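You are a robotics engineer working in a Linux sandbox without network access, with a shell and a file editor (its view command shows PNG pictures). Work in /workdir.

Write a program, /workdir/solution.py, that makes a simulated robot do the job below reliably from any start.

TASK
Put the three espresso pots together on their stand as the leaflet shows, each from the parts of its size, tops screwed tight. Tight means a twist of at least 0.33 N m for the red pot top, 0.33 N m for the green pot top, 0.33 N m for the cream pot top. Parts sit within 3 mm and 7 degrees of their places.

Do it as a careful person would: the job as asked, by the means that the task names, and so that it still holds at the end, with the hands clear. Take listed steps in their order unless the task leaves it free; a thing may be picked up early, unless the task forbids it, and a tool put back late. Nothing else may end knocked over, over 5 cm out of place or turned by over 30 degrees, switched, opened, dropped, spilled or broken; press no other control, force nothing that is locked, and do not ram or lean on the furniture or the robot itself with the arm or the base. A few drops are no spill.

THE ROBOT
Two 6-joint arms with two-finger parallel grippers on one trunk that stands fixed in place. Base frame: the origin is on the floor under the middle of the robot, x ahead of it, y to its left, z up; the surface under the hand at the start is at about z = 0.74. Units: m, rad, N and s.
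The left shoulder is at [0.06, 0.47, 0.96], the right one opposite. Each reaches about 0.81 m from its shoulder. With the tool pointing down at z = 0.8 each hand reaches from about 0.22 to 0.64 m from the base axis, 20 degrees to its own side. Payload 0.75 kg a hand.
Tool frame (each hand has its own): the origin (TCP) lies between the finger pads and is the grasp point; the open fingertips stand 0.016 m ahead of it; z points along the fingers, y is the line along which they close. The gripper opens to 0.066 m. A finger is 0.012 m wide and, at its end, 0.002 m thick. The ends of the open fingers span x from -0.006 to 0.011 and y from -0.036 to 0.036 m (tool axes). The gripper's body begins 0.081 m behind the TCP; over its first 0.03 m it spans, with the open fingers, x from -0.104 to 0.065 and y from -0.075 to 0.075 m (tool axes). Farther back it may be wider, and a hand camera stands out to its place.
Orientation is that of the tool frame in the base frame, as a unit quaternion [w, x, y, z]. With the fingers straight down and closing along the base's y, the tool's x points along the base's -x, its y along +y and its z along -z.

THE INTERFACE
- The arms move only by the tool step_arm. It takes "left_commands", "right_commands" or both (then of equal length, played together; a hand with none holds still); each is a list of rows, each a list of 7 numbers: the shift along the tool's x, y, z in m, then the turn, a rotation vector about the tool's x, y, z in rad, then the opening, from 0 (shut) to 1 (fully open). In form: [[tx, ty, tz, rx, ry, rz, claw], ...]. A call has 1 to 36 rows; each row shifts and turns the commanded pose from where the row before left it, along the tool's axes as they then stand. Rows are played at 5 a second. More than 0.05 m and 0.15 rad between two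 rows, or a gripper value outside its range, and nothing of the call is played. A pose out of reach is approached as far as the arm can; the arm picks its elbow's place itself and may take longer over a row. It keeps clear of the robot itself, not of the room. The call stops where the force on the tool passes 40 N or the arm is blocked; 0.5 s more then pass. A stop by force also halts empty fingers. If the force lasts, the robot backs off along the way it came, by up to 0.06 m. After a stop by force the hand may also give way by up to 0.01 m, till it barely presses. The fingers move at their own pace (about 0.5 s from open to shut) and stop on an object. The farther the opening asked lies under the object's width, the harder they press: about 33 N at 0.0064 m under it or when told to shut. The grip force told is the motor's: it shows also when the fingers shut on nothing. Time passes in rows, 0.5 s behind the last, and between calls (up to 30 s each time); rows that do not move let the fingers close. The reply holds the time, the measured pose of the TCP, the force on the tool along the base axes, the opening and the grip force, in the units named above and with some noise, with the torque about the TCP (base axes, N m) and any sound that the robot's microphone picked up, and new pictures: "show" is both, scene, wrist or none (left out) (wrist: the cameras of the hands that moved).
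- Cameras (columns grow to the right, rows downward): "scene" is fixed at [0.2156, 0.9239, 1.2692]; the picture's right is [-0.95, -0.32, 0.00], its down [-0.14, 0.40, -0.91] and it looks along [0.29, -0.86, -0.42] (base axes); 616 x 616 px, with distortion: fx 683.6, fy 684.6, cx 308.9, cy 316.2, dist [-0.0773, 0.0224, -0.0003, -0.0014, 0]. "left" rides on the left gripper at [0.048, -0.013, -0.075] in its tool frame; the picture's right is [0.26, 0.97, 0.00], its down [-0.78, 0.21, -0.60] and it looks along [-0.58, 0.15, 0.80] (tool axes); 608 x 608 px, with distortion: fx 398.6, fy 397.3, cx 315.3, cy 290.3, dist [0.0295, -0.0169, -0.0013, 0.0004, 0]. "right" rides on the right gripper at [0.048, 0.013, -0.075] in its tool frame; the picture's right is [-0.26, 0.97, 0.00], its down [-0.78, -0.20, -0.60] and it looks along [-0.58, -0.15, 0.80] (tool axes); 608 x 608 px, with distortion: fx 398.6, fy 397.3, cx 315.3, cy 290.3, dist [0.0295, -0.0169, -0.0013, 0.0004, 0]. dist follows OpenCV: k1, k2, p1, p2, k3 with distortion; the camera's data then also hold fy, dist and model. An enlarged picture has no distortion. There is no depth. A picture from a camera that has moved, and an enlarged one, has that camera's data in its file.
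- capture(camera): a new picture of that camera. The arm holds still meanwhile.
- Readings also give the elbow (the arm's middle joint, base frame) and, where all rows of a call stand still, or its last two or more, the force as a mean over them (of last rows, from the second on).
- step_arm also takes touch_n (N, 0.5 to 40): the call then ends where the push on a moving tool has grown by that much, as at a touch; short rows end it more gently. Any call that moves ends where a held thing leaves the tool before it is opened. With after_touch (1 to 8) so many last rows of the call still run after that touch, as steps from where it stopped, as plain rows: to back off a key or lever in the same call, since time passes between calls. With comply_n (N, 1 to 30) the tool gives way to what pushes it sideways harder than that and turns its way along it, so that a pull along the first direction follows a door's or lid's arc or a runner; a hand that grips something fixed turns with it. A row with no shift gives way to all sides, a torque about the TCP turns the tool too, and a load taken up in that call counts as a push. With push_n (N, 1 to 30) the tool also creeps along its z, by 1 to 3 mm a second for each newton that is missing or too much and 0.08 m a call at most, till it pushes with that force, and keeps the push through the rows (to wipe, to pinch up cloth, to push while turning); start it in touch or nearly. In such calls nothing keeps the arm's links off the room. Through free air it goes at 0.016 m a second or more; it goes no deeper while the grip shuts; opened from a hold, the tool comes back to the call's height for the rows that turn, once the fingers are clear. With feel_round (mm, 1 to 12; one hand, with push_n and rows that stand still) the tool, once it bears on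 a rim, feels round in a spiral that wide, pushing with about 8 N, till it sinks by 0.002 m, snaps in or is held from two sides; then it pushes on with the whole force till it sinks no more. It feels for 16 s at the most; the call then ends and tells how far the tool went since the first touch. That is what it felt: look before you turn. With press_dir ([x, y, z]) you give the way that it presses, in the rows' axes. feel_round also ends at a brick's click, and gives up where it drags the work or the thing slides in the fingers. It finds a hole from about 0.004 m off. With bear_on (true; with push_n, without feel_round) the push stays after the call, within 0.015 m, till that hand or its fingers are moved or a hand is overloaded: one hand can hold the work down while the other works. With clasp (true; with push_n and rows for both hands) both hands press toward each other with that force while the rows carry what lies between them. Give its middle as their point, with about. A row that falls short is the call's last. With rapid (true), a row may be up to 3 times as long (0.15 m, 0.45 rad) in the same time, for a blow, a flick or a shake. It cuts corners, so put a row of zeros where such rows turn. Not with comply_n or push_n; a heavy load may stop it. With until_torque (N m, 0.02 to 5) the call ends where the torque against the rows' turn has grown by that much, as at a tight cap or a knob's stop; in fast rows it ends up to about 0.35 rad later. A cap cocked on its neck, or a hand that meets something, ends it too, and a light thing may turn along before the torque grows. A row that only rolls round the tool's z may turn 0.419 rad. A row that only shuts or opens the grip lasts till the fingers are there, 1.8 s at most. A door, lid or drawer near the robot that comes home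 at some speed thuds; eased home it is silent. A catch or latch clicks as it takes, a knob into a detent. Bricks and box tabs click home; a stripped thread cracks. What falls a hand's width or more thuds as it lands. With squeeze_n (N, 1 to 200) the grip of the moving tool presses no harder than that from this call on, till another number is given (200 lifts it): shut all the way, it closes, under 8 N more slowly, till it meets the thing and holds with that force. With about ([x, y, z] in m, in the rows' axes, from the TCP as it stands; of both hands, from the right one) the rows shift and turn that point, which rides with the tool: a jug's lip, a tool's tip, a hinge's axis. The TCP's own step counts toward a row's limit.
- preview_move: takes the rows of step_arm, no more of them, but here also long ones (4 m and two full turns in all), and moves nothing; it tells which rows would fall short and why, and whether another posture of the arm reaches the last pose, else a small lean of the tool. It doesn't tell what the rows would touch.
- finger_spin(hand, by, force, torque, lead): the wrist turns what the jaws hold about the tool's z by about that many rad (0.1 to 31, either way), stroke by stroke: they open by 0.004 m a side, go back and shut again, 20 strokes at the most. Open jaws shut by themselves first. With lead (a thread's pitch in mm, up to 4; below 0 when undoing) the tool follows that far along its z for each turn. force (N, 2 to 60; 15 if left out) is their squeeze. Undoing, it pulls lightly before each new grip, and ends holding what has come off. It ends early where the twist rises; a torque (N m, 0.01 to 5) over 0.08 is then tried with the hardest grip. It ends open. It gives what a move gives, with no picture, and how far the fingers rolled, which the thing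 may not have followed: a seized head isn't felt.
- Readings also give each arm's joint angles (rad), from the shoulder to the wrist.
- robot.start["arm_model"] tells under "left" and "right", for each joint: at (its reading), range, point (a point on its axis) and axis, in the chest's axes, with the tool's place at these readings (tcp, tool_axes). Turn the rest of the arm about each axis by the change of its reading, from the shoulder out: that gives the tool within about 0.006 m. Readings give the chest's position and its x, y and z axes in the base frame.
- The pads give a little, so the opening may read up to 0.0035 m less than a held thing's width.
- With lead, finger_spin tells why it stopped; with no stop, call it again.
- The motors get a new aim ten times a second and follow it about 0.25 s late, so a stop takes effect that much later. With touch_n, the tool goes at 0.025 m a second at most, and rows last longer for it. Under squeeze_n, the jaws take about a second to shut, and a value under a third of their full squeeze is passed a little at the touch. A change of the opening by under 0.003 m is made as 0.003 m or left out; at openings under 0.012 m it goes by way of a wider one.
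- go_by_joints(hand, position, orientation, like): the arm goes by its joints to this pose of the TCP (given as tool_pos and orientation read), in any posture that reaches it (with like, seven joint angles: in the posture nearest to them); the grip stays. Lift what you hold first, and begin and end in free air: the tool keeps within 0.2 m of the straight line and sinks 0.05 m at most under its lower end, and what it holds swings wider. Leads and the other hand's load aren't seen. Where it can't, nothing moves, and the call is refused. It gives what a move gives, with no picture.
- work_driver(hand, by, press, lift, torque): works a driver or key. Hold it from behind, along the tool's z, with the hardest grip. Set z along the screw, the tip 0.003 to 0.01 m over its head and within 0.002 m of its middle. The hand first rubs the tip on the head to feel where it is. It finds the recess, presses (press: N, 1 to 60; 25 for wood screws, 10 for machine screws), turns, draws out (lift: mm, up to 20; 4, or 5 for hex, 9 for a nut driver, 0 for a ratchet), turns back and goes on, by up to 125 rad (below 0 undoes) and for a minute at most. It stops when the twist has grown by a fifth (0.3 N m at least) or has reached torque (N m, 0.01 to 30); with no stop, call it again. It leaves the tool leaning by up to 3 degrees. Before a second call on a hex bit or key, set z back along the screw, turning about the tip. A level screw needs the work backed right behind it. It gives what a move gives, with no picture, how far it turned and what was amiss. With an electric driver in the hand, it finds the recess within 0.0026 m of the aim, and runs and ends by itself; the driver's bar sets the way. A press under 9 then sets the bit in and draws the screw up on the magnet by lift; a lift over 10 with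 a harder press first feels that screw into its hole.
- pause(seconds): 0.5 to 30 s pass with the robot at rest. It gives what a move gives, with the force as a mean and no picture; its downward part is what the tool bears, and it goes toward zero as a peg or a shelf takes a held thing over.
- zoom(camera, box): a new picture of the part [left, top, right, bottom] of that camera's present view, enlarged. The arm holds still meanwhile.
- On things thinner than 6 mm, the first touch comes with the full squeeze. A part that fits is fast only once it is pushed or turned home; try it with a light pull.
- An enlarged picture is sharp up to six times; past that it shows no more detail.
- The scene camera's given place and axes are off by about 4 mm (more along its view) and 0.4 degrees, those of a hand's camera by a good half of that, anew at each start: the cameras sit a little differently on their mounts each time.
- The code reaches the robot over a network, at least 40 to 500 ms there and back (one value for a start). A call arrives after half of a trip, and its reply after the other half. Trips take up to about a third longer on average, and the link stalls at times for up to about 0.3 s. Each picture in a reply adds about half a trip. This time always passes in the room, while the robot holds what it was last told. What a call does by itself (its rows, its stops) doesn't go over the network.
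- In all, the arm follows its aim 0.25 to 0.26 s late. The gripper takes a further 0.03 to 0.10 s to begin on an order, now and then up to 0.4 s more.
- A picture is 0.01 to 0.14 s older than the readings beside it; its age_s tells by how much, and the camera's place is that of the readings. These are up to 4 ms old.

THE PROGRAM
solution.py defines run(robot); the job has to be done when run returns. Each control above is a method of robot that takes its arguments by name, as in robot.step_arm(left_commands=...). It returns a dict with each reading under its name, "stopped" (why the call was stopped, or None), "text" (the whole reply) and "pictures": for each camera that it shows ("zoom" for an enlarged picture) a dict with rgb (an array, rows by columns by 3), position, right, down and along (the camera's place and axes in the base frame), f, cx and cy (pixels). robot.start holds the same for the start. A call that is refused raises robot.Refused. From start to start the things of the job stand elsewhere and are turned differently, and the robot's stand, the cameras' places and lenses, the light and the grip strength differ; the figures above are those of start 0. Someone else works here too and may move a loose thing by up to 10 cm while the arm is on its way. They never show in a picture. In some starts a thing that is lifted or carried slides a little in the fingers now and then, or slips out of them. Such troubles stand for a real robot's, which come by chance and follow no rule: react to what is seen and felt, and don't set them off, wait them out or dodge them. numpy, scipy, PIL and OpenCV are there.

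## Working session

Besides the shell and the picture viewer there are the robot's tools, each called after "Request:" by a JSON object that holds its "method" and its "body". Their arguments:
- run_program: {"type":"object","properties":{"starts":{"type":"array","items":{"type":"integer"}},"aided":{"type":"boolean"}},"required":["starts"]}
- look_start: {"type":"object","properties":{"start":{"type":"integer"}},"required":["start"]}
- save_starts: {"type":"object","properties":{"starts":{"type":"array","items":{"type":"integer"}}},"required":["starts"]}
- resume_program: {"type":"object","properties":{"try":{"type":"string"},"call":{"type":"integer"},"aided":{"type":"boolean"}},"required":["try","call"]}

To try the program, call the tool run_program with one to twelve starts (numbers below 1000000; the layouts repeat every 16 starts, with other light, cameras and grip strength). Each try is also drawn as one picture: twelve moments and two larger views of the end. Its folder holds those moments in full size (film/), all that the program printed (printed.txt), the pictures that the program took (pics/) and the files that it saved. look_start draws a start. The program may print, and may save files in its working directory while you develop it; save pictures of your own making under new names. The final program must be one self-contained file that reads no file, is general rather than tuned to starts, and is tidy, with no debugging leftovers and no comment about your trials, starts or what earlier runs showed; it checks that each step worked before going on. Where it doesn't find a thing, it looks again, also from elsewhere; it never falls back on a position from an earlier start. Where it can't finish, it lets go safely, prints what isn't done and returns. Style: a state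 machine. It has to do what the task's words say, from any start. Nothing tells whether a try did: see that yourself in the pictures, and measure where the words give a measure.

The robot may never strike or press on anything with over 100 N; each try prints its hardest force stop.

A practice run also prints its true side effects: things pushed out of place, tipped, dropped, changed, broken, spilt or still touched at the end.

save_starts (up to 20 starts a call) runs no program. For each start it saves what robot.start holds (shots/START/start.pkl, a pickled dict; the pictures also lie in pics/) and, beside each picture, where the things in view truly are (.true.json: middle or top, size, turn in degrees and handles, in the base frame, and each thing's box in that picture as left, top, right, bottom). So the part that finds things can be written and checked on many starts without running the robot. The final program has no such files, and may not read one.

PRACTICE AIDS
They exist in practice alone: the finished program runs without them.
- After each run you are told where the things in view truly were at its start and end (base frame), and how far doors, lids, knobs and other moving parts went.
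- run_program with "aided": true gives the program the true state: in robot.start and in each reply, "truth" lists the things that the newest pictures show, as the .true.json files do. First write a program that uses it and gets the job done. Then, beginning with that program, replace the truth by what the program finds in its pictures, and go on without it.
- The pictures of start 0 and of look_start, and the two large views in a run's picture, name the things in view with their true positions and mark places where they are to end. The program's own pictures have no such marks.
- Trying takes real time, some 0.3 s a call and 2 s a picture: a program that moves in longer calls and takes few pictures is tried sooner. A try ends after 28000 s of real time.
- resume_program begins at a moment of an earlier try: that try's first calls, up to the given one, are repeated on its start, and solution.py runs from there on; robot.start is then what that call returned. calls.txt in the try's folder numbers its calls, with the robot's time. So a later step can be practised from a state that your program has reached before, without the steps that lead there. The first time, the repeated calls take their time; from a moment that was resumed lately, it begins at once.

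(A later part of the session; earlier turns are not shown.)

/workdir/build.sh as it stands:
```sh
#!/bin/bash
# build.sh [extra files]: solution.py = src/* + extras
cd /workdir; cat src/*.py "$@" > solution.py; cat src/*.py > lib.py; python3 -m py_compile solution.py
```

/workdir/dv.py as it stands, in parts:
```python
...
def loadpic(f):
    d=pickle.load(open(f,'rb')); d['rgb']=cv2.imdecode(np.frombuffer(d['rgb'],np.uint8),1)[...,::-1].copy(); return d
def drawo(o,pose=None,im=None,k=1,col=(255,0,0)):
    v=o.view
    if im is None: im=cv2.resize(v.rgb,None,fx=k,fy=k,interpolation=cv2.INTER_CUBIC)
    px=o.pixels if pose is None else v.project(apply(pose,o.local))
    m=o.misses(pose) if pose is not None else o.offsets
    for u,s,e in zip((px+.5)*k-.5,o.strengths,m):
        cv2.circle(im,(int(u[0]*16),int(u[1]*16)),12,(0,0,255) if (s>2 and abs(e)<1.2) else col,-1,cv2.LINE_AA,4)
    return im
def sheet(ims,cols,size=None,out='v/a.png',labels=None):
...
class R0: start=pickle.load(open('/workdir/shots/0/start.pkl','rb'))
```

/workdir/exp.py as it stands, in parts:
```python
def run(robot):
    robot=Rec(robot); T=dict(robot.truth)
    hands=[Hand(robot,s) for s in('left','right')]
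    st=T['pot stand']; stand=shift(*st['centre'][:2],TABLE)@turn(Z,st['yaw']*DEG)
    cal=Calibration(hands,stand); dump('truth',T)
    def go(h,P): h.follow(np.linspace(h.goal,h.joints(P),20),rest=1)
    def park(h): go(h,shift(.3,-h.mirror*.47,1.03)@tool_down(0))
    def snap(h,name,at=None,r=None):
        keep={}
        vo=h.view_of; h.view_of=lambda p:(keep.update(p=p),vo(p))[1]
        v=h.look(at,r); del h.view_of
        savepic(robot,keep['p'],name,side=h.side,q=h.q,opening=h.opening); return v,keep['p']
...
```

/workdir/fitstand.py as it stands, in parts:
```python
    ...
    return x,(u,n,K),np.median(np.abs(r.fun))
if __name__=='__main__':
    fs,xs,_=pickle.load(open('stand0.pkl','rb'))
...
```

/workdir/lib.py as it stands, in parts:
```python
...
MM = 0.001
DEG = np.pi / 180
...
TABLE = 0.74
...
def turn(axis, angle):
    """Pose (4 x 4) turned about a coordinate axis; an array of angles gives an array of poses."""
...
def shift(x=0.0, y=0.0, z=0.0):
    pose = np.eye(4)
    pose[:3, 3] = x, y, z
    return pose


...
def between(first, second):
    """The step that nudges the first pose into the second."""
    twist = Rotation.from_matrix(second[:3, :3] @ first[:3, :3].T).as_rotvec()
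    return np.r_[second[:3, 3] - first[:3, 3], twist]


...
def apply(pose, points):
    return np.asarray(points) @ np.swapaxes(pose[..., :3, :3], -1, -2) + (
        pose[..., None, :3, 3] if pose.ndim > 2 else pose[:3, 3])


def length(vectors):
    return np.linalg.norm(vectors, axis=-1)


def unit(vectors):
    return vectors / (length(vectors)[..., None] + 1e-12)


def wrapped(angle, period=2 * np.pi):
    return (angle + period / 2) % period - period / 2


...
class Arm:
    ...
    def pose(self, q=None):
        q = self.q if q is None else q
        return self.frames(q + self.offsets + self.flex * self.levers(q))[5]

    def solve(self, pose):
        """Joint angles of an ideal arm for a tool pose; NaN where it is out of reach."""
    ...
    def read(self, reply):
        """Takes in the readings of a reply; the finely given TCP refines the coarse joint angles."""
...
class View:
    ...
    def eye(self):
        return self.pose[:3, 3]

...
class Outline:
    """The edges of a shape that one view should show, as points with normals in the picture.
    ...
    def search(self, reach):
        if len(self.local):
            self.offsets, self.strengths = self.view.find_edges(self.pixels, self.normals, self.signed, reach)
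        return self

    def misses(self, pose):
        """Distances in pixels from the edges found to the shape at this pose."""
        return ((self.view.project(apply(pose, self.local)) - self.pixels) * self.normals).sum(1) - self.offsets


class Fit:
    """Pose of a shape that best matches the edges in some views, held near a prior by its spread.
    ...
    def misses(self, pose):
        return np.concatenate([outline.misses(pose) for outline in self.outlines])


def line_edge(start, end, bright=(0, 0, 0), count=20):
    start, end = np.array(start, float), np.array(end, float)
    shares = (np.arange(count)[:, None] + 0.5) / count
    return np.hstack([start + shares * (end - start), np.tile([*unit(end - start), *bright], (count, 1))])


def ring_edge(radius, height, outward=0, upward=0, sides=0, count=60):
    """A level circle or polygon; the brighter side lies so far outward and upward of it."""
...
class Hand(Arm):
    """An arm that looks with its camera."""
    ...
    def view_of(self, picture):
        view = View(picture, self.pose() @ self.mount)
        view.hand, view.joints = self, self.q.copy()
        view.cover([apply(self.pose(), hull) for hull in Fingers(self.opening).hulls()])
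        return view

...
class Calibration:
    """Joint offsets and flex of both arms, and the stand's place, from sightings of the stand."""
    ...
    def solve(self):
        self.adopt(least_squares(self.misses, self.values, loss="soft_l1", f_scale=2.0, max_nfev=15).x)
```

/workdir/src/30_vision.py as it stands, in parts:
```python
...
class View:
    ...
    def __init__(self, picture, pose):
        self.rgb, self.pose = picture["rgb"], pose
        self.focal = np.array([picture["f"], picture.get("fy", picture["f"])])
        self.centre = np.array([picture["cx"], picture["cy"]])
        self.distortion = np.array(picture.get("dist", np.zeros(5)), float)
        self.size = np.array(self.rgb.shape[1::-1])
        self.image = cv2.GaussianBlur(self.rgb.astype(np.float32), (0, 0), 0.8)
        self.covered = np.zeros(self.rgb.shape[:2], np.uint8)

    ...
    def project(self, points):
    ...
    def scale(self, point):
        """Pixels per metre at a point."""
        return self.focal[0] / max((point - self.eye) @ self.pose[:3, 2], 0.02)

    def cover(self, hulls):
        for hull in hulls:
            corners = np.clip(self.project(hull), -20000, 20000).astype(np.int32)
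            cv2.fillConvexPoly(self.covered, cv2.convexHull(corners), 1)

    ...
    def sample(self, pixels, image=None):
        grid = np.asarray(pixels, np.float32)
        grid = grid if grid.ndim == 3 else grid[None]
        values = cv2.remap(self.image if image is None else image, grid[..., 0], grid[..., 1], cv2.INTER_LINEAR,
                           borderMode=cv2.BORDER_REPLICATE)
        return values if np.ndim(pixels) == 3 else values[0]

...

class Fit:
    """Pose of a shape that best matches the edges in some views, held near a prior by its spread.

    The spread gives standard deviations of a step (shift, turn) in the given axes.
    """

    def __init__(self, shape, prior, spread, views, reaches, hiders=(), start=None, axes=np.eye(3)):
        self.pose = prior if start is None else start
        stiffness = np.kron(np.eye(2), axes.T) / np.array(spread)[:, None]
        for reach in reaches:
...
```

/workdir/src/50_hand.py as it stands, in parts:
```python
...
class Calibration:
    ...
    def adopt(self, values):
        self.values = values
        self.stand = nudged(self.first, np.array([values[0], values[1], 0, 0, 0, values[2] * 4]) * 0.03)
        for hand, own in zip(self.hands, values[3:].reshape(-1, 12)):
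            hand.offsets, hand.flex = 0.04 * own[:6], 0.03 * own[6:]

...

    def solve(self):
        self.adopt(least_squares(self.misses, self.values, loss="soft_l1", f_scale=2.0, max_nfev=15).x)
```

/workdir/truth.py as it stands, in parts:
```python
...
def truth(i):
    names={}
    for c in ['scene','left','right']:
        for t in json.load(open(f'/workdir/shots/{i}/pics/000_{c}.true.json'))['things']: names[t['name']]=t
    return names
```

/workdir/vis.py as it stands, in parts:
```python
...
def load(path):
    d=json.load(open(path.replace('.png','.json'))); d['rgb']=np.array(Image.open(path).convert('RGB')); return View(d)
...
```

View /workdir/v/a.png

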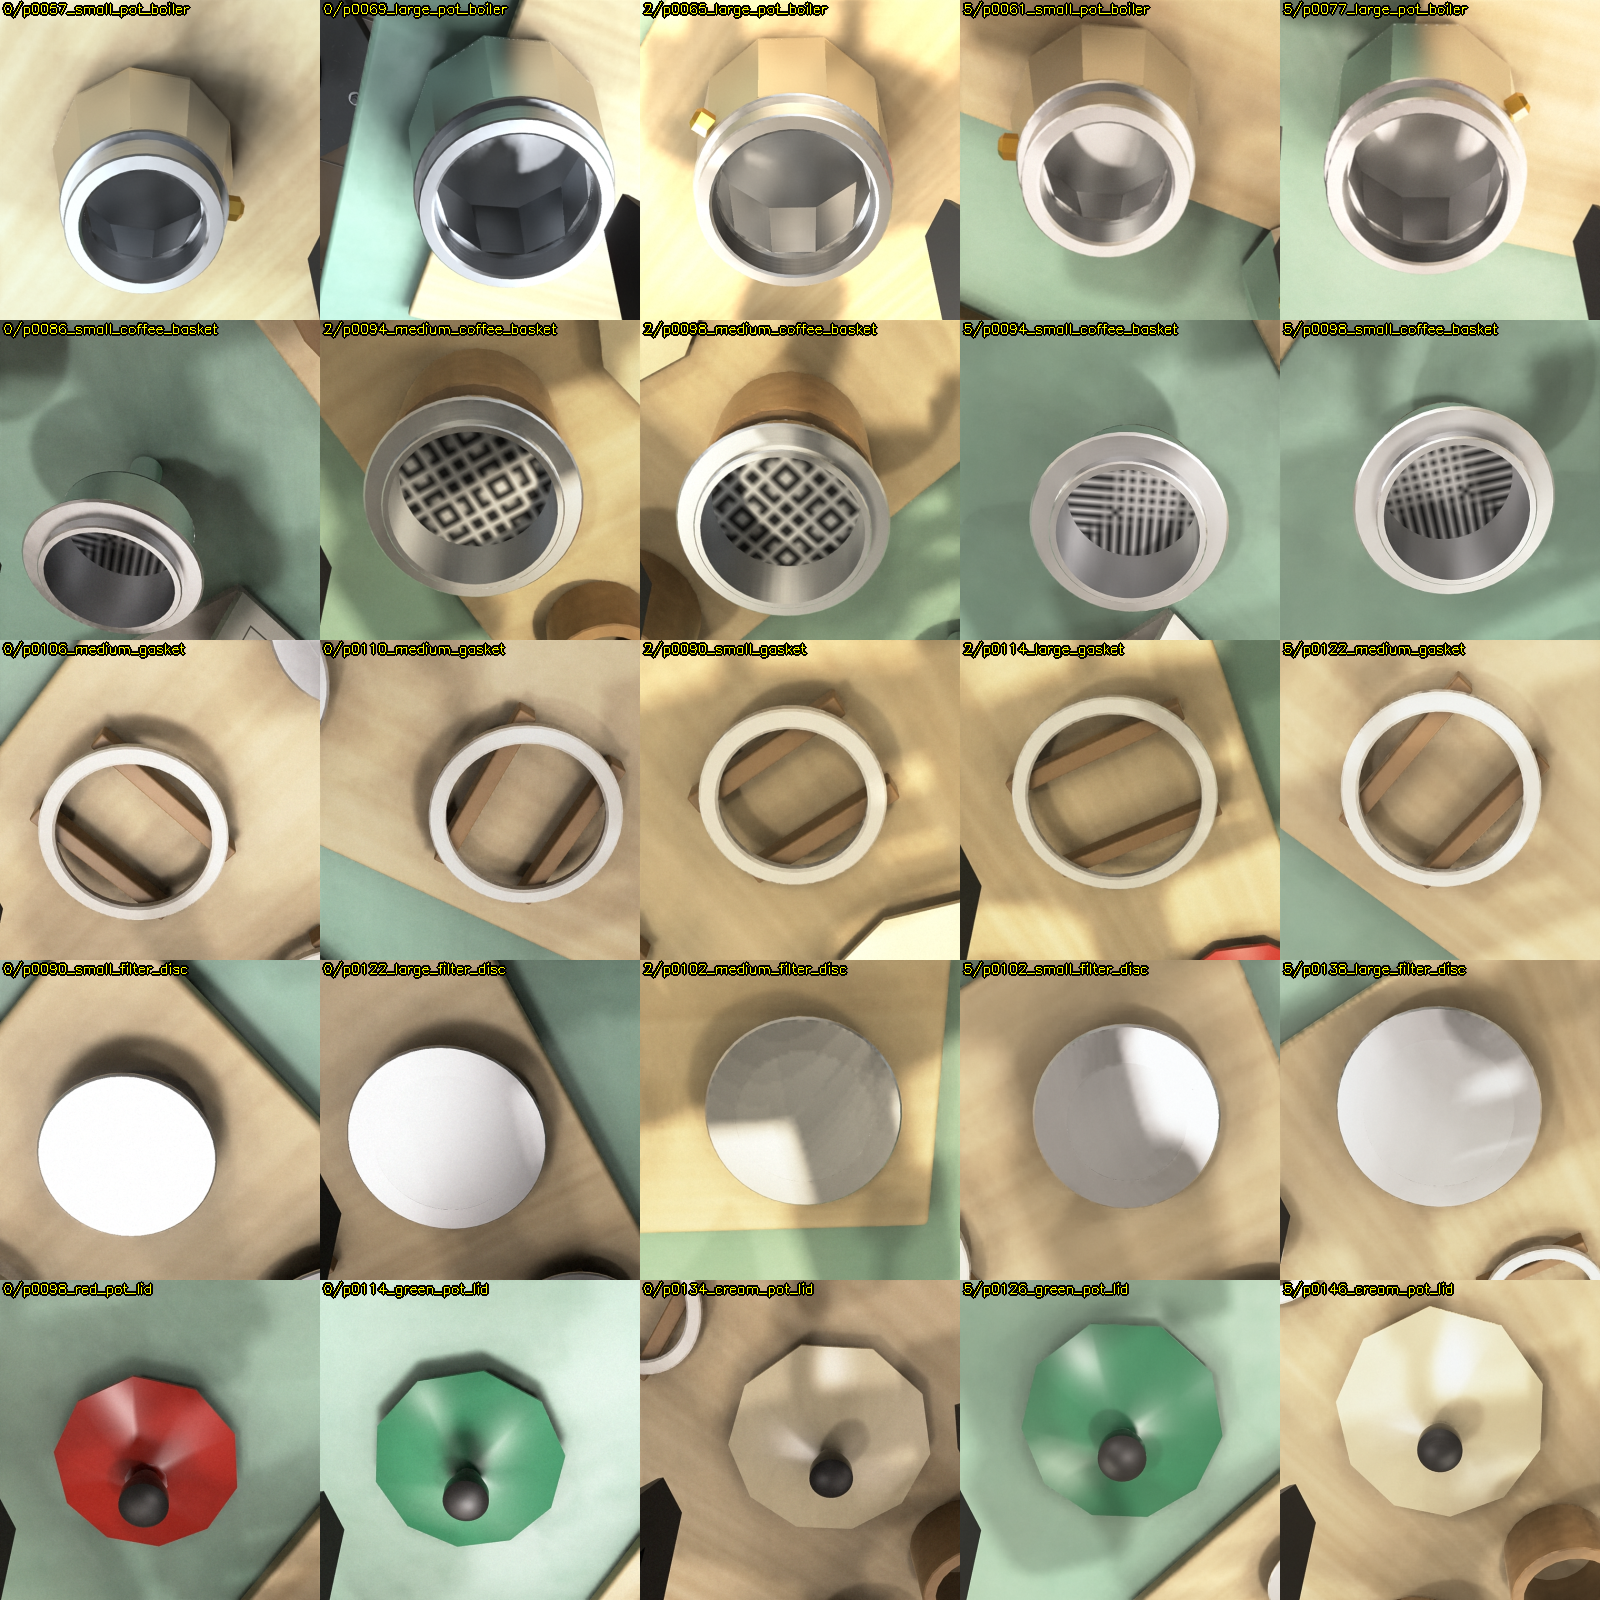

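View /workdir/v/b.png

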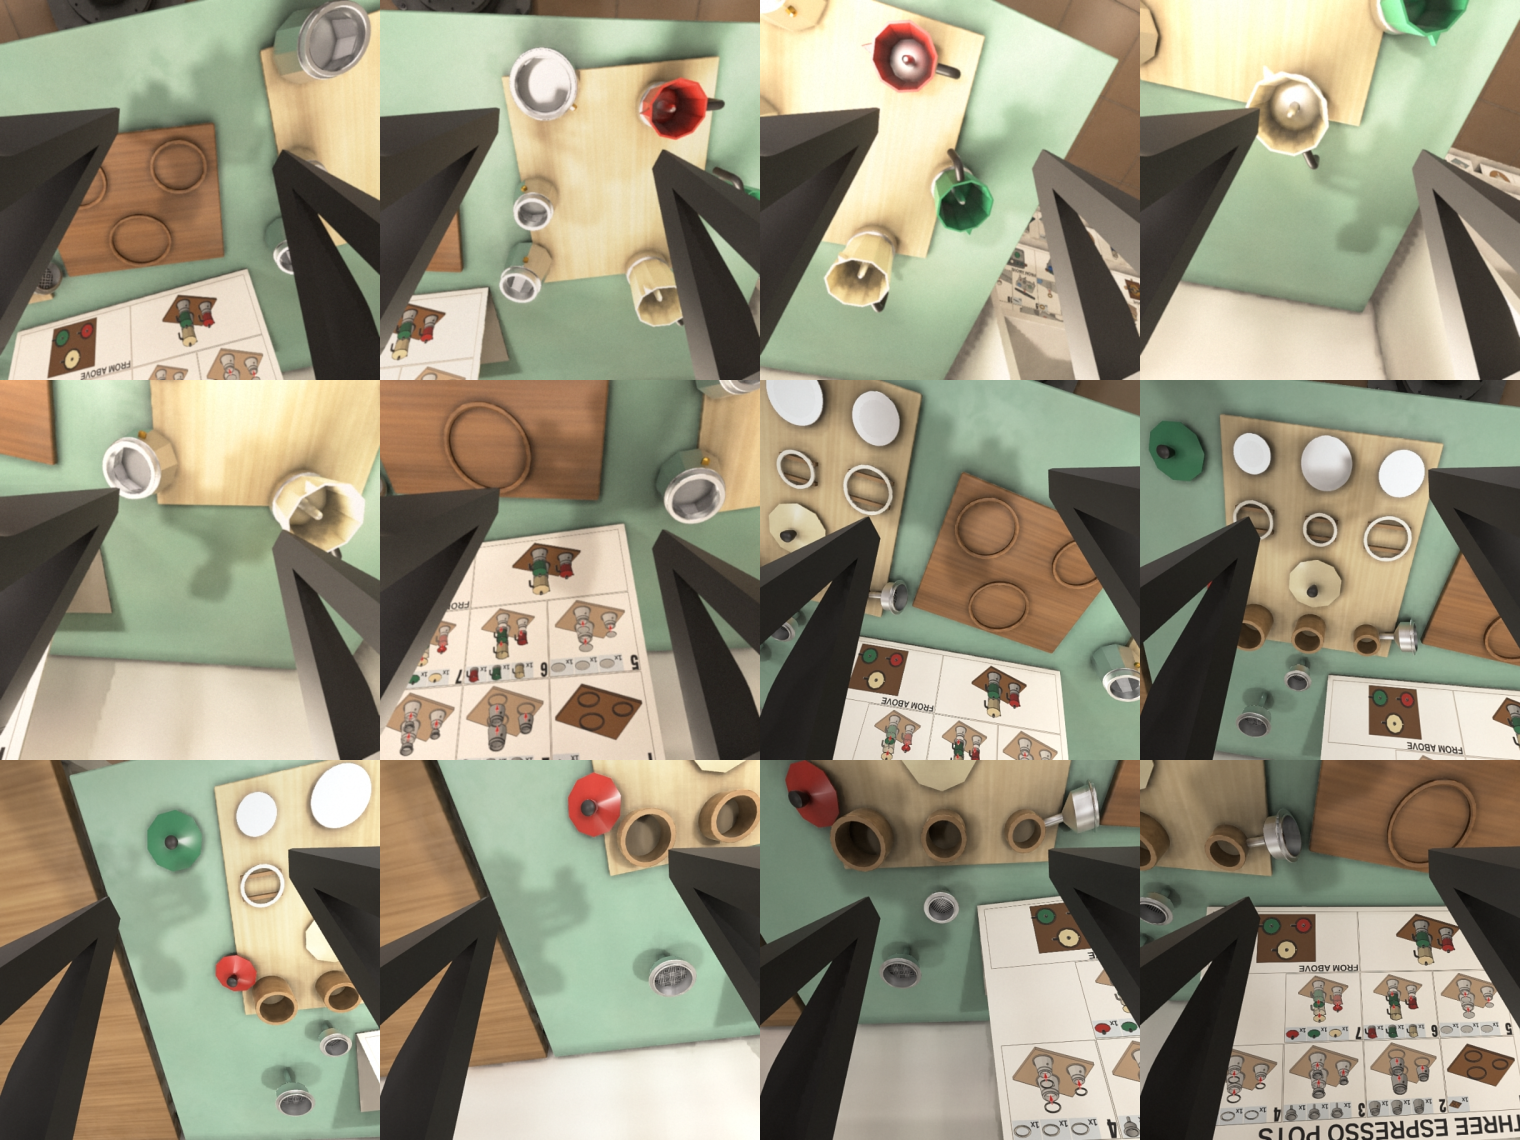

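```bash
cd /workdir && cat >> src/40_shapes.py <<'E'


class Lathe:
    """A part that is round or ten-sided about its z axis, with the origin under its middle.

    All is given in mm. slices: (height, inner radius, outer radius) from bottom to top;
    faceted: the heights between which it is ten-sided; rims: (radius, height, outward, upward)
    as for ring_edge; flanks: (radius, height, radius, height, outward) of walls seen in outline.
    """

    def __init__(self, slices, rims, flanks=(), faceted=(0, 0)):
        self.slices, self.faceted = np.array(slices) * MM, np.array(faceted) * MM
        self.rims, self.flanks = rims, flanks
        self.height, self.radius = self.slices[-1, 0], self.slices[:, 2].max()
        self.levels = np.unique(np.r_[self.slices[:, 0], np.arange(0, self.height, 4 * MM)])
        self.rings = np.vstack([ring_edge(r * MM, z * MM, outward, upward, 10 * (faceted[0] < z < faceted[1]))
                                for r, z, outward, upward in rims])

    def walls(self, heights):
        return (np.interp(heights, self.slices[:, 0], self.slices[:, k]) for k in (1, 2))

    def hides(self, points, eye, margin):
        """Which points have this part between them and the eye."""
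        rise = (eye[2] - points[:, 2:]) + 1e-9
        share = (self.levels - points[:, 2:]) / rise
        x, y = (points[:, k:k + 1] + share * (eye[k] - points[:, k:k + 1]) for k in (X, Y))
        facet = np.cos(wrapped(np.arctan2(y, x) - np.pi / 10, np.pi / 5)) / np.cos(np.pi / 10)
        radius = np.hypot(x, y) * np.where((self.levels > self.faceted[0]) & (self.levels < self.faceted[1]), facet, 1)
        inner, outer = self.walls(self.levels)
        passed = (share < 1) & (share * np.abs(rise) > 0.3 * MM)
        outside, within = passed & (radius > outer + margin), passed & (radius < inner - margin)
        return (passed & ~outside & ~within).any(1) | (outside.any(1) & within.any(1))

    def edges(self, eye):
        found = [self.rings]
        bearing, distance = np.arctan2(eye[1], eye[0]), np.hypot(eye[0], eye[1])
        for r0, z0, r1, z1, outward in self.flanks:
            cosine = (r0 * MM + (eye[2] - z0 * MM) * (r1 - r0) / (z1 - z0)) / (distance + 1e-9)
            for angle in bearing + np.arccos(cosine) * np.array([1, -1]) if abs(cosine) < 1 else ():
                out = np.array([np.cos(angle), np.sin(angle), 0])
                found.append(line_edge((r0 * out + [0, 0, z0]) * MM, (r1 * out + [0, 0, z1]) * MM, outward * out, 6))
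        found = np.vstack(found)
        return found[~self.hides(found[:, :3], eye, 0)]


def boiler_shape(size):
    neck, base, top = 22.5 + 4 * size, 32 + 4 * size, 50 + 8 * size
    return Lathe([(0, 0, base), (2, 0, base), (top - 14.1, neck - 4.5, neck + 1.5), (top - 14, neck - 4.5, neck + 2.2),
                  (top - 11, neck - 4.5, neck + 2.2), (top - 10.9, neck - 4.5, neck), (top, neck - 4.5, neck)],
                 [(neck - 4.5, top, 1, 0), (neck, top, 0, 0), (neck + 2.2, top - 11, 0, 0), (base, 1.5, 0, 0)],
                 faceted=(-1, top - 14.05))


def basket_shape(size):
    flange, cup, top = 22 + 4 * size, 17 + 4 * size, 46 + 8 * size
    floor, neck = top - 17 - 2 * size, top - 29 - 3 * size
    return Lathe([(0, 0, 4.5), (neck, 0, 4.5), (floor, 0, cup), (floor + 0.1, cup - 1.2, cup), (top - 4.4, cup - 1.2, cup),
                  (top - 4.3, cup - 1.2, flange), (top - 3.3, cup - 1.2, flange), (top - 3.2, cup - 1.2, cup), (top, cup - 1.2, cup)],
                 [(cup - 1.2, top, 1, 0), (flange, top - 3.3, 0, 0), (cup, floor, 0, 0)],
                 [(4.5, 0, 4.5, neck, 0), (4.5, neck, cup, floor, 0), (cup, floor, cup, top - 5, 0)])


def gasket_shape(size):
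    outer = 22.5 + 4 * size
    return Lathe([(0, outer - 4.5, outer), (3.5, outer - 4.5, outer)], [(outer, 3.5, -1, 0), (outer - 4.5, 3.5, 1, 0)])


def disc_shape(size):
    outer = 22.5 + 4 * size
    return Lathe([(0, 0, outer - 7.5), (2.9, 0, outer - 7.5), (3, 0, outer), (4, 0, outer)], [(outer, 4, 0, 0)])


def top_shape(size):
    rim, collar, top = 31 + 4 * size, 26 + 4 * size, 62 + 8 * size
    return Lathe([(0, 0, collar), (14, 0, collar), (17, 0, collar - 2), (17.1, collar - 4, collar - 2), (top, rim - 2.1, rim)],
                 [(rim, top, 0, 0), (rim - 2.1, top, 1, 0), (collar, 0.5, 0, 0)], faceted=(16, top + 1))


def lid_shape(size):
    rim = 31 + 4 * size
    return Lathe([(0, 0, rim - 4.5), (4.9, 0, rim - 4.5), (5, 0, rim), (7, 0, rim), (16, 0, 5.5), (30, 0, 7.5), (33, 0, 4)],
                 [(rim, 6.5, 0, 0), (7.5, 30, 1, 0)], [(5.5, 17, 7.5, 30, 1)], faceted=(4.95, 15))
E
./build.sh; cat > shp.py <<'E'
from dv import *
MK={'boiler':boiler_shape,'basket':basket_shape,'gasket':gasket_shape,'disc':disc_shape,'lid':lid_shape,'top':top_shape}
SZ={'small':0,'medium':1,'large':2,'red':0,'green':1,'cream':2}
def hands_of(run):
    c=pickle.load(open(run+'/cal.pkl','rb'));H={}
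    for s in('left','right'):
        h=H[s]=Hand(R0,s);h.offsets,h.flex,h.mount,h.sightings=c[s]
    return H,c['stand']
def view(H,f):
    p=loadpic(f);h=H[p['side']];h.q=p['q'];h.opening=p['opening'];return h.view_of(p)
def recal(run):
    H,stand=hands_of(run);T=pickle.load(open(run+'/truth.pkl','rb'));st=T['pot stand']
    cal=Calibration(list(H.values()),shift(*st['centre'][:2],TABLE)@turn(Z,st['yaw']*DEG))
    m=cal.misses;cal.misses=lambda v:np.r_[m(v),v[:2]*60];cal.solve();return H,T
if __name__=='__main__':
  D=[]
  for run in sorted(glob.glob('runs/007*')):
    H,T=recal(run)
    for n,t in T.items():
        fs=sorted(glob.glob(run+'/p*'+n.replace(' ','_')+'.pkl'))
        if len(fs)<2 or t['tilt']>3 or n=='pot stand':continue
        D.append((n,t,[view(H,f) for f in fs]))
  ims=[]
  for kind in sys.argv[1:]:
    A=[];b=[]
    for n,t,V in D:
        if not n.endswith(kind):continue
        sh=MK[kind](SZ[n.split()[0]]);P=shift(*t['centre'][:2],t['foot_top_z'][0])@turn(Z,t['yaw']*DEG)
        F=[max((Fit(sh,P@turn(Z,a),[.005,.005,.0005,.004,.004,.3],[v],np.array([5,3,2,1,.6,.5])*MM) for a in(0,.314)),key=lambda f:f.support) for v in V]
        print(n,[(f.count,round(float(f.support),2),(between(P,f.pose)[:3]*1e3).round(1).tolist(),round(float(wrapped(between(P,f.pose)[5],np.pi/5)),2)) for f in F])
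        for f in F:
            o=Outline(sh,f.pose,f.outlines[0].view).search(7);ims.append(drawo(o))
            rr=np.hypot(*o.local[:,:2].T);cols=[]
            for r,z,_,_ in sh.rims:
                m=(np.abs(o.local[:,2]-z*MM)<1e-6)&(rr>r*MM*.95)&(rr<r*MM+1e-6)
                loc=o.local.copy();e0=o.misses(f.pose)
                for d in(unit(loc*[1,1,0]),np.array([0,0,1.])):
                    o.local=loc+d*1e-5;cols.append((o.misses(f.pose)-e0)*100*m)
                o.local=loc
            A.append(np.array(cols).T[o.strengths>3]);b.append(e0[o.strengths>3])
    A=np.vstack(A);b=np.concatenate(b)
    r=least_squares(lambda x:np.r_[A@x+b,x*.5],np.zeros(A.shape[1]),loss='cauchy',f_scale=.7)
    print(kind,'dr,dz per rim',r.x.reshape(-1,2).round(2).tolist(),np.median(np.abs(r.fun)))
  sheet([ims[int(i)] for i in np.linspace(0,len(ims)-1,9)],3,500)
E
python3 shp.py boiler basket gasket disc lid
```

```text
small pot boiler [(178, 0.14, [0.4, -0.7, -0.0], 0.24), (177, 0.14, [2.2, -0.2, 0.0], 0.31)]
large pot boiler [(169, 0.13, [0.6, 0.6, 0.1], -0.1), (169, 0.13, [1.4, -0.3, 0.1], -0.29)]
medium pot boiler [(176, 0.46, [2.3, -1.4, 0.6], 0.31), (170, 0.44, [2.5, -2.4, 0.8], 0.31)]
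large pot boiler [(169, 0.49, [2.1, -0.1, 1.1], 0.31), (169, 0.49, [1.9, -0.7, 0.9], 0.31)]
small pot boiler [(177, 0.39, [-4.4, 0.9, 0.4], 0.29), (172, 0.51, [-3.6, 0.7, -0.4], 0.31)]
large pot boiler [(169, 0.13, [-0.4, -0.0, -0.1], 0.31), (168, 0.45, [-3.9, -0.6, -0.1], -0.3)]
boiler dr,dz per rim [[0.04, -0.05], [0.16, 0.87], [0.43, 1.2], [0.08, 0.57]] 0.8412283200313052
medium coffee basket [(120, 0.53, [-1.1, -2.1, 0.1], -0.0), (120, 0.64, [-0.7, -3.1, -0.2], -0.0)]
small coffee basket [(140, 0.55, [0.5, 2.5, 0.2], 0.0), (138, 0.55, [0.8, 0.2, 0.2], -0.0)]
basket dr,dz per rim [[0.02, 0.01], [0.03, -0.1], [0.37, -0.11]] 0.5321955498124504
medium gasket [(120, 0.14, [0.2, -0.0, -0.1], 0.0), (120, 0.15, [0.7, 0.3, -0.1], 0.0)]
small gasket [(120, 0.85, [-1.0, -0.3, -0.5], 0.0), (120, 0.86, [-0.8, -0.6, -0.4], -0.31)]
large gasket [(120, 0.84, [-1.0, -0.3, -0.2], 0.31), (120, 0.85, [-0.7, -0.5, -0.2], 0.0)]
medium gasket [(120, 0.85, [0.6, 0.6, 0.5], 0.31), (120, 0.85, [0.8, 0.1, 0.4], 0.0)]
gasket dr,dz per rim [[0.03, 0.05], [-0.05, -0.04]] 0.21904531691095286
small filter disc [(60, 0.29, [2.4, -2.1, -0.0], 0.0), (60, 0.28, [3.0, 0.9, -0.1], 0.31)]
large filter disc [(60, 0.22, [1.6, -0.6, -0.0], 0.31), (60, 0.2, [0.5, -0.8, -0.0], 0.31)]
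medium filter disc [(60, 0.6, [-1.0, 0.4, -0.6], 0.0), (60, 0.58, [-0.3, -0.0, -0.6], -0.0)]
small filter disc [(60, 0.7, [0.7, 0.5, -0.2], 0.31), (60, 0.62, [0.8, -0.1, -0.6], 0.0)]
large filter disc [(60, 0.66, [0.0, 0.8, -0.4], 0.31), (60, 0.68, [0.3, -0.0, -0.5], 0.31)]
disc dr,dz per rim [[-0.06, -0.15]] 0.6185099460046622
red pot lid [(84, 0.16, [-0.2, -1.0, 0.0], 0.3), (90, 0.1, [0.3, -0.8, -0.0], 0.26)]
green pot lid [(84, 0.22, [-0.3, -2.3, -0.0], -0.0), (84, 0.11, [0.2, 0.1, -0.0], 0.13)]
cream pot lid [(86, 0.15, [1.9, 1.8, -0.0], -0.3), (84, 0.12, [2.1, 0.7, 0.0], -0.31)]
green pot lid [(84, 0.4, [1.8, 0.2, 0.2], -0.09), (84, 0.36, [1.8, -1.6, 0.1], -0.0)]
cream pot lid [(84, 0.4, [0.5, 1.6, 0.2], -0.01), (84, 0.41, [0.8, -0.2, 0.1], -0.05)]
lid dr,dz per rim [[-0.32, -1.03], [0.15, -0.3]] 0.34681920155907275
```

View /workdir/v/a.png

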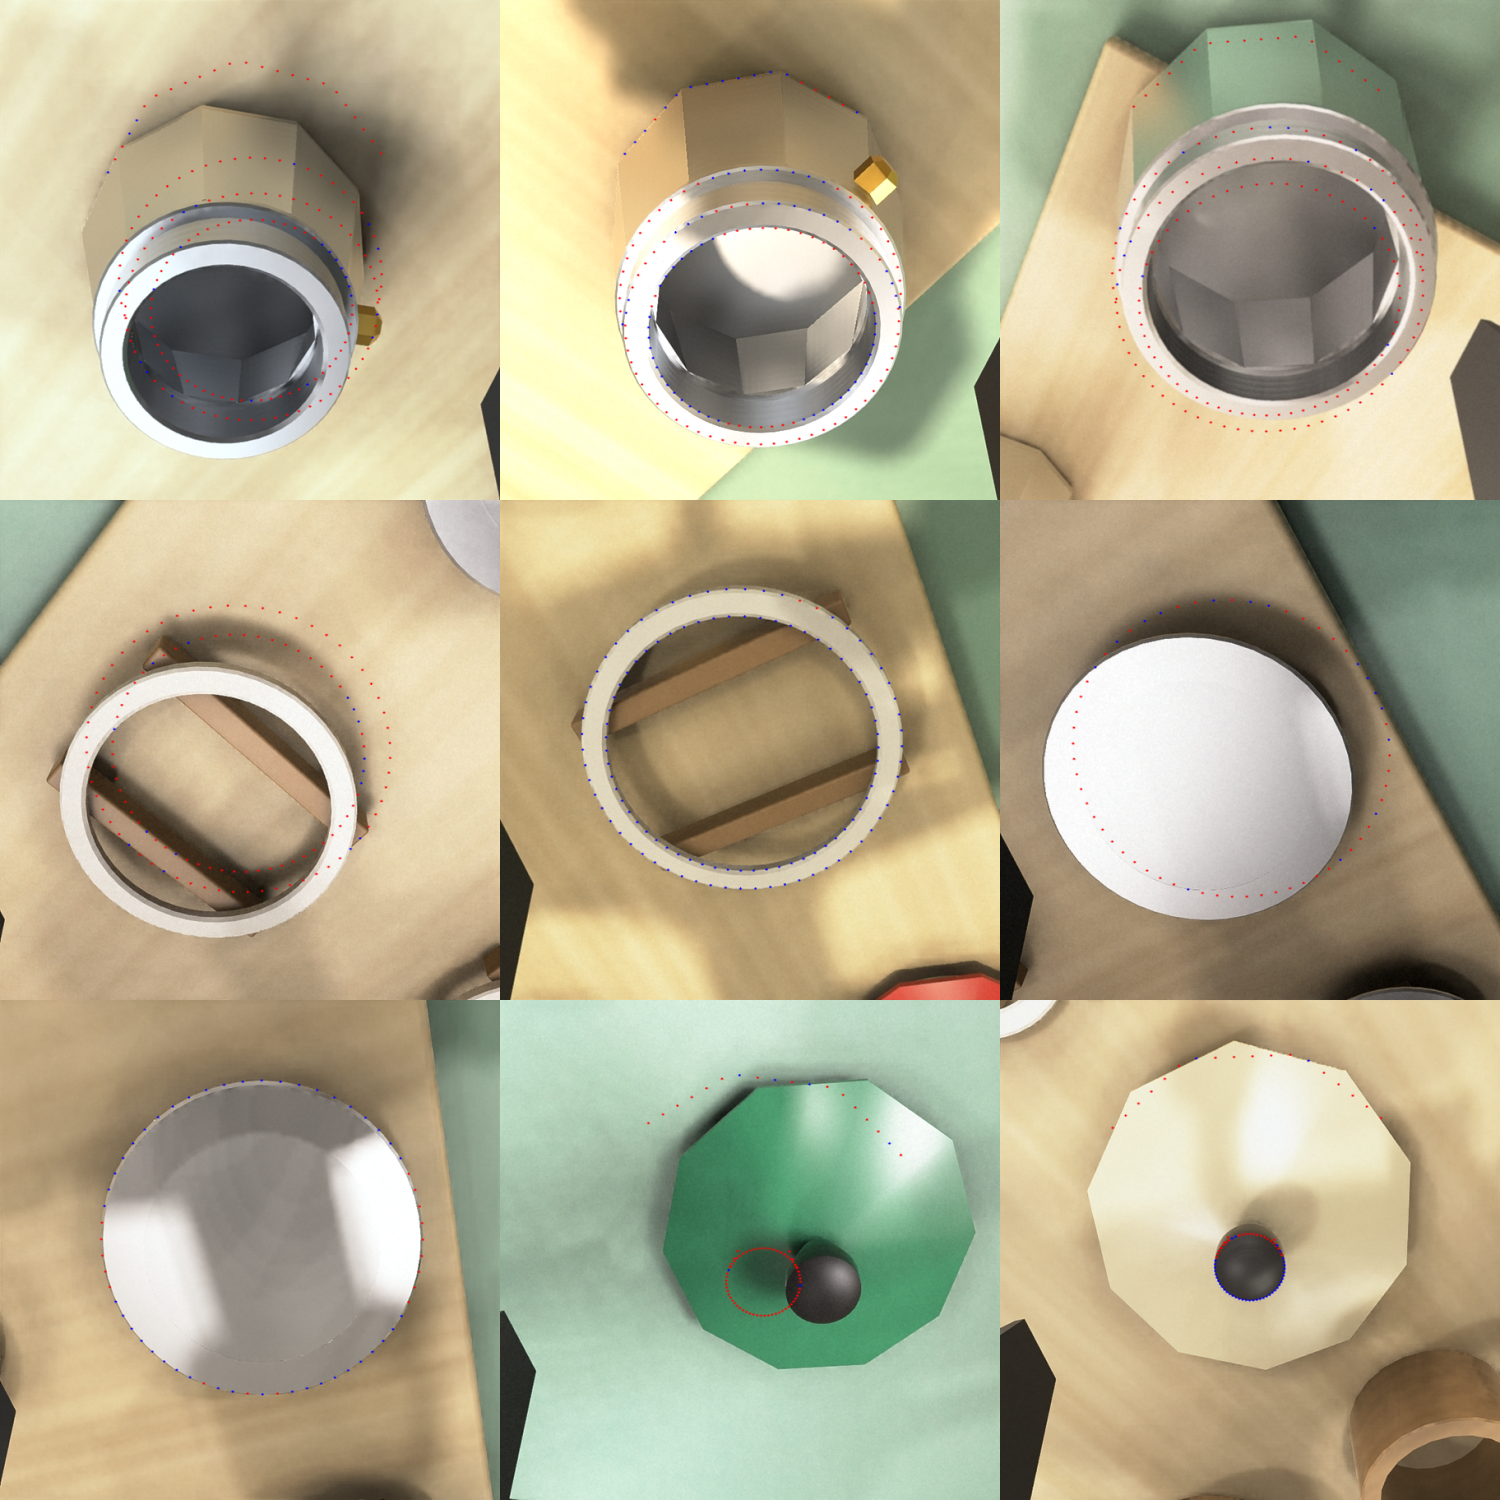

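```bash
cd /workdir && python3 - <<'E'
import re
p='src/30_vision.py';s=open(p).read()
s=s.replace('''class Fit:
''','''def slid(shape, pose, views, reach, hiders=(), axes=np.eye(3)):
    """The pose slid along the first two axes to where the views show the shape's edges best, and that merit."""
    step = max(0.5 * MM, reach / 16)
    grid = np.array(list(itertools.product(np.arange(-reach, reach + step / 2, step), repeat=2)))
    merit, count = np.zeros(len(grid)), 10
    for view in views:
        outline = Outline(shape, pose, view, hiders)
        if len(outline.local):
            points, width = apply(pose, outline.local), max(1.0, step * view.scale(pose[:3, 3]))
            slope = np.stack([view.project(points + MM * axes[:, k]) - outline.pixels for k in (X, Y)], 1) / MM
            pixels, across = outline.pixels[:, None] + grid @ slope, outline.normals[:, None] * width
            change = view.sample(pixels + across, view.blurred(width)) - view.sample(pixels - across, view.blurred(width))
            strength = np.where(outline.signed[:, None], change.mean(2), 0.8 * length(change) / np.sqrt(3))
            merit += np.tanh(strength / 25).sum(0)
            count += len(points)
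    best = np.argmax(merit * (1 - 0.1 * (length(grid) / reach) ** 2))
    return shift(*(axes[:, :2] @ grid[best])) @ pose, merit[best] / count


class Fit:
''')
s=s.replace('''    def cover(self, hulls):''','''    def blurred(self, width):
        level = max(0, round(np.log2(width)))
        if level not in self.blurs:
            self.blurs[level] = cv2.GaussianBlur(self.rgb, (0, 0), 0.6 * 2 ** level)
        return self.blurs[level]

    def cover(self, hulls):''')
s=s.replace('''        self.image = cv2.GaussianBlur(self.rgb.astype(np.float32), (0, 0), 0.8)
''','''        self.image, self.blurs = cv2.GaussianBlur(self.rgb.astype(np.float32), (0, 0), 0.8), {}
''')
s=s.replace("borderMode=cv2.BORDER_REPLICATE)\n        return values if","borderMode=cv2.BORDER_REPLICATE).astype(np.float32)\n        return values if")
open(p,'w').write(s)
p='src/50_hand.py';s=open(p).read()
s=s[:s.index("    def solve(self):")]+'''    def solve(self):
        values = self.values
        for width in (100, 5, 3, 3):
            misses = self.misses(values)
            slope = np.stack([self.misses(values + step) - misses for step in np.eye(len(values)) * 1e-5], 1) / 1e-5
            weights = 1 / (1 + (misses / width) ** 2)
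            values = values - np.linalg.solve(slope.T @ (slope * weights[:, None]), slope.T @ (weights * misses))
        self.adopt(values)
'''
open(p,'w').write(s)
p='src/40_shapes.py';s=open(p).read()
s=s.replace("(5, 0, rim), (7, 0, rim), (16, 0, 5.5)","(5, 0, rim), (6, 0, rim), (16, 0, 5.5)").replace("(rim, 6.5, 0, 0)","(rim, 6, 0, 0)")
open(p,'w').write(s)
p='shp.py';s=open(p).read()
s=s.replace("F=[max((Fit(sh,P@turn(Z,a),[.005,.005,.0005,.004,.004,.3],[v],np.array([5,3,2,1,.6,.5])*MM) for a in(0,.314)),key=lambda f:f.support) for v in V]","F=[Fit(sh,max((slid(sh,P@turn(Z,a),[v],.012) for a in(0,.157,.314,.471)),key=lambda f:f[1])[0],[.005,.005,.0007,.004,.004,.3],[v],np.array([1.5,1,.6,.5])*MM) for v in V]")
open(p,'w').write(s)
E
./build.sh; cat > cal2.py <<'E'
from shp import *
np.set_printoptions(precision=1)
for run in sorted(glob.glob('runs/007*')):
  for pin in(0,1):
    H,stand=hands_of(run);T=pickle.load(open(run+'/truth.pkl','rb'));st=T['pot stand']
    S=shift(*st['centre'][:2],TABLE)@turn(Z,st['yaw']*DEG);cal=Calibration(list(H.values()),S)
    m=cal.misses;cal.misses=lambda v:np.r_[m(v),v[:2]*60*pin];cal.solve()
    print(run[-6:],pin,between(S,cal.stand)[[0,1,5]]*1e3,(m(cal.values)**2).sum().round(1),*[np.r_[h.offsets,h.flex[1:5]]*1e3 for h in H.values()])
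E
python3 cal2.py;python3 shp.py boiler basket gasket disc lid
```

```text
start0 0 [10.6  1.5 -1.1] 47.2 [  5.2   6.4 -13.3  -1.3 -27.7 -54.4  -0.8  -8.7   4.    5.4] [ 15.7  -0.2  -3.2 -32.9 -60.5 -15.1   1.8  -9.1   2.5   7.2]
start0 1 [ 9.8  0.5 -2.4] 51.0 [  3.4   9.  -15.8  -1.2 -27.3 -54.9  -3.2  -7.1   3.    7.8] [ 15.5  -8.2   3.9 -32.9 -62.3 -13.9   9.8 -10.9   4.4  -2.1]
start2 0 [ 1.2 -2.1 -9.2] 38.8 [ -6.2   6.6 -10.5   5.1  -4.5  14.6  -1.8  -9.1   1.1  -4.2] [-16.5  -5.8   9.8  22.    5.5  12.    0.8  -5.8 -11.6  -8.7]
start2 1 [ 0.3 -0.8 -7.8] 44.0 [ -6.   -5.1  -1.    5.1  -6.9  13.5  10.8 -13.1   4.3 -15.9] [-14.   -2.3   6.4  22.    6.   12.9  -2.6  -3.2 -12.5  -4.9]
start5 0 [-4.4  0.9 -2.2] 44.0 [ 14.7  -4.6   5.4 -25.2  43.6  -7.8   0.1 -14.8 -11.3   9.2] [ 20.   -2.2   0.2 -41.7   2.9  42.2  -1.5   3.5   2.6   6.5]
start5 1 [-2.6  0.2 -3. ] 51.9 [ 16.1   8.6  -5.7 -25.1  45.7  -5.7 -14.8  -7.  -12.9  20.8] [ 17.2   2.2  -4.3 -41.6   3.9  40.2  -5.5   6.    1.3   9.3]
small pot boiler [(177, 0.56, [11.0, 0.7, 1.4], -0.3), (178, 0.54, [11.1, 0.3, 1.5], -0.31)]
large pot boiler [(170, 0.49, [10.8, 0.7, 1.3], -0.3), (171, 0.48, [10.9, 0.2, 0.7], 0.31)]
medium pot boiler [(176, 0.46, [2.3, -1.5, 0.7], 0.31), (170, 0.45, [2.5, -2.4, 0.8], 0.31)]
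large pot boiler [(169, 0.5, [2.0, -0.1, 1.2], 0.31), (169, 0.5, [1.8, -0.7, 0.9], 0.31)]
small pot boiler [(172, 0.42, [-4.8, 0.8, 0.8], -0.17), (172, 0.51, [-3.8, 0.6, -0.4], 0.31)]
large pot boiler [(169, 0.46, [-4.6, -1.2, 0.6], -0.31), (169, 0.41, [-4.2, -0.1, 0.3], -0.24)]
boiler dr,dz per rim [[0.04, -0.09], [0.13, 0.71], [0.39, 1.06], [0.06, 0.37]] 0.6467347154944892
medium coffee basket [(120, 0.52, [-1.2, -2.1, 0.2], 0.31), (120, 0.64, [-0.6, -3.1, -0.3], -0.0)]
small coffee basket [(139, 0.51, [-0.1, 2.1, 1.3], -0.31), (138, 0.56, [0.3, 0.5, 0.7], -0.31)]
basket dr,dz per rim [[0.01, 0.04], [0.2, -0.41], [0.0, 0.0]] 0.428940433218445
medium gasket [(120, 0.83, [12.2, 1.5, 1.1], 0.0), (120, 0.83, [11.9, 0.7, 0.9], 0.0)]
small gasket [(120, 0.85, [-0.9, -0.2, -0.6], 0.0), (120, 0.85, [-0.7, -0.6, -0.5], 0.16)]
large gasket [(120, 0.84, [-0.9, -0.3, -0.2], 0.31), (120, 0.85, [-0.7, -0.5, -0.2], -0.0)]
medium gasket [(120, 0.84, [0.3, 0.6, 0.6], 0.16), (120, 0.85, [0.5, 0.2, 0.5], 0.31)]
gasket dr,dz per rim [[0.05, 0.09], [-0.04, -0.02]] 0.1812198513220245
small filter disc [(60, 0.7, [11.8, 0.7, -0.2], 0.31), (60, 0.51, [12.7, -1.4, -1.3], -0.0)]
large filter disc [(60, 0.83, [12.3, 1.3, -1.1], 0.0), (60, 0.83, [12.5, -1.4, -1.2], 0.31)]
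medium filter disc [(60, 0.7, [-1.0, 0.5, -1.0], -0.16), (60, 0.66, [-0.2, -0.1, -0.8], 0.0)]
small filter disc [(60, 0.66, [0.4, 0.5, -0.3], -0.16), (60, 0.66, [0.6, -0.2, -0.9], -0.0)]
large filter disc [(60, 0.64, [-0.2, 0.7, -0.5], 0.16), (60, 0.68, [0.1, -0.1, -0.6], 0.16)]
disc dr,dz per rim [[-0.04, -0.07]] 0.38238845686726486
red pot lid [(128, 0.17, [8.6, -1.2, 0.0], -0.28), (128, 0.44, [13.2, 1.3, 1.5], -0.27)]
green pot lid [(128, 0.22, [8.2, -0.3, -0.0], 0.3), (126, 0.17, [7.6, 3.4, -0.2], 0.3)]
cream pot lid [(128, 0.51, [11.5, 1.2, 2.5], -0.31), (128, 0.4, [12.5, -0.7, 0.8], -0.23)]
green pot lid [(126, 0.44, [1.0, -0.3, 1.8], -0.31), (126, 0.55, [1.2, -0.7, 2.0], -0.31)]
cream pot lid [(126, 0.62, [-0.2, 0.8, 2.4], -0.31), (126, 0.61, [-0.3, 0.5, 2.4], -0.31)]
lid dr,dz per rim [[0.17, 0.59], [0.05, -0.02]] 0.5035745770840424
```

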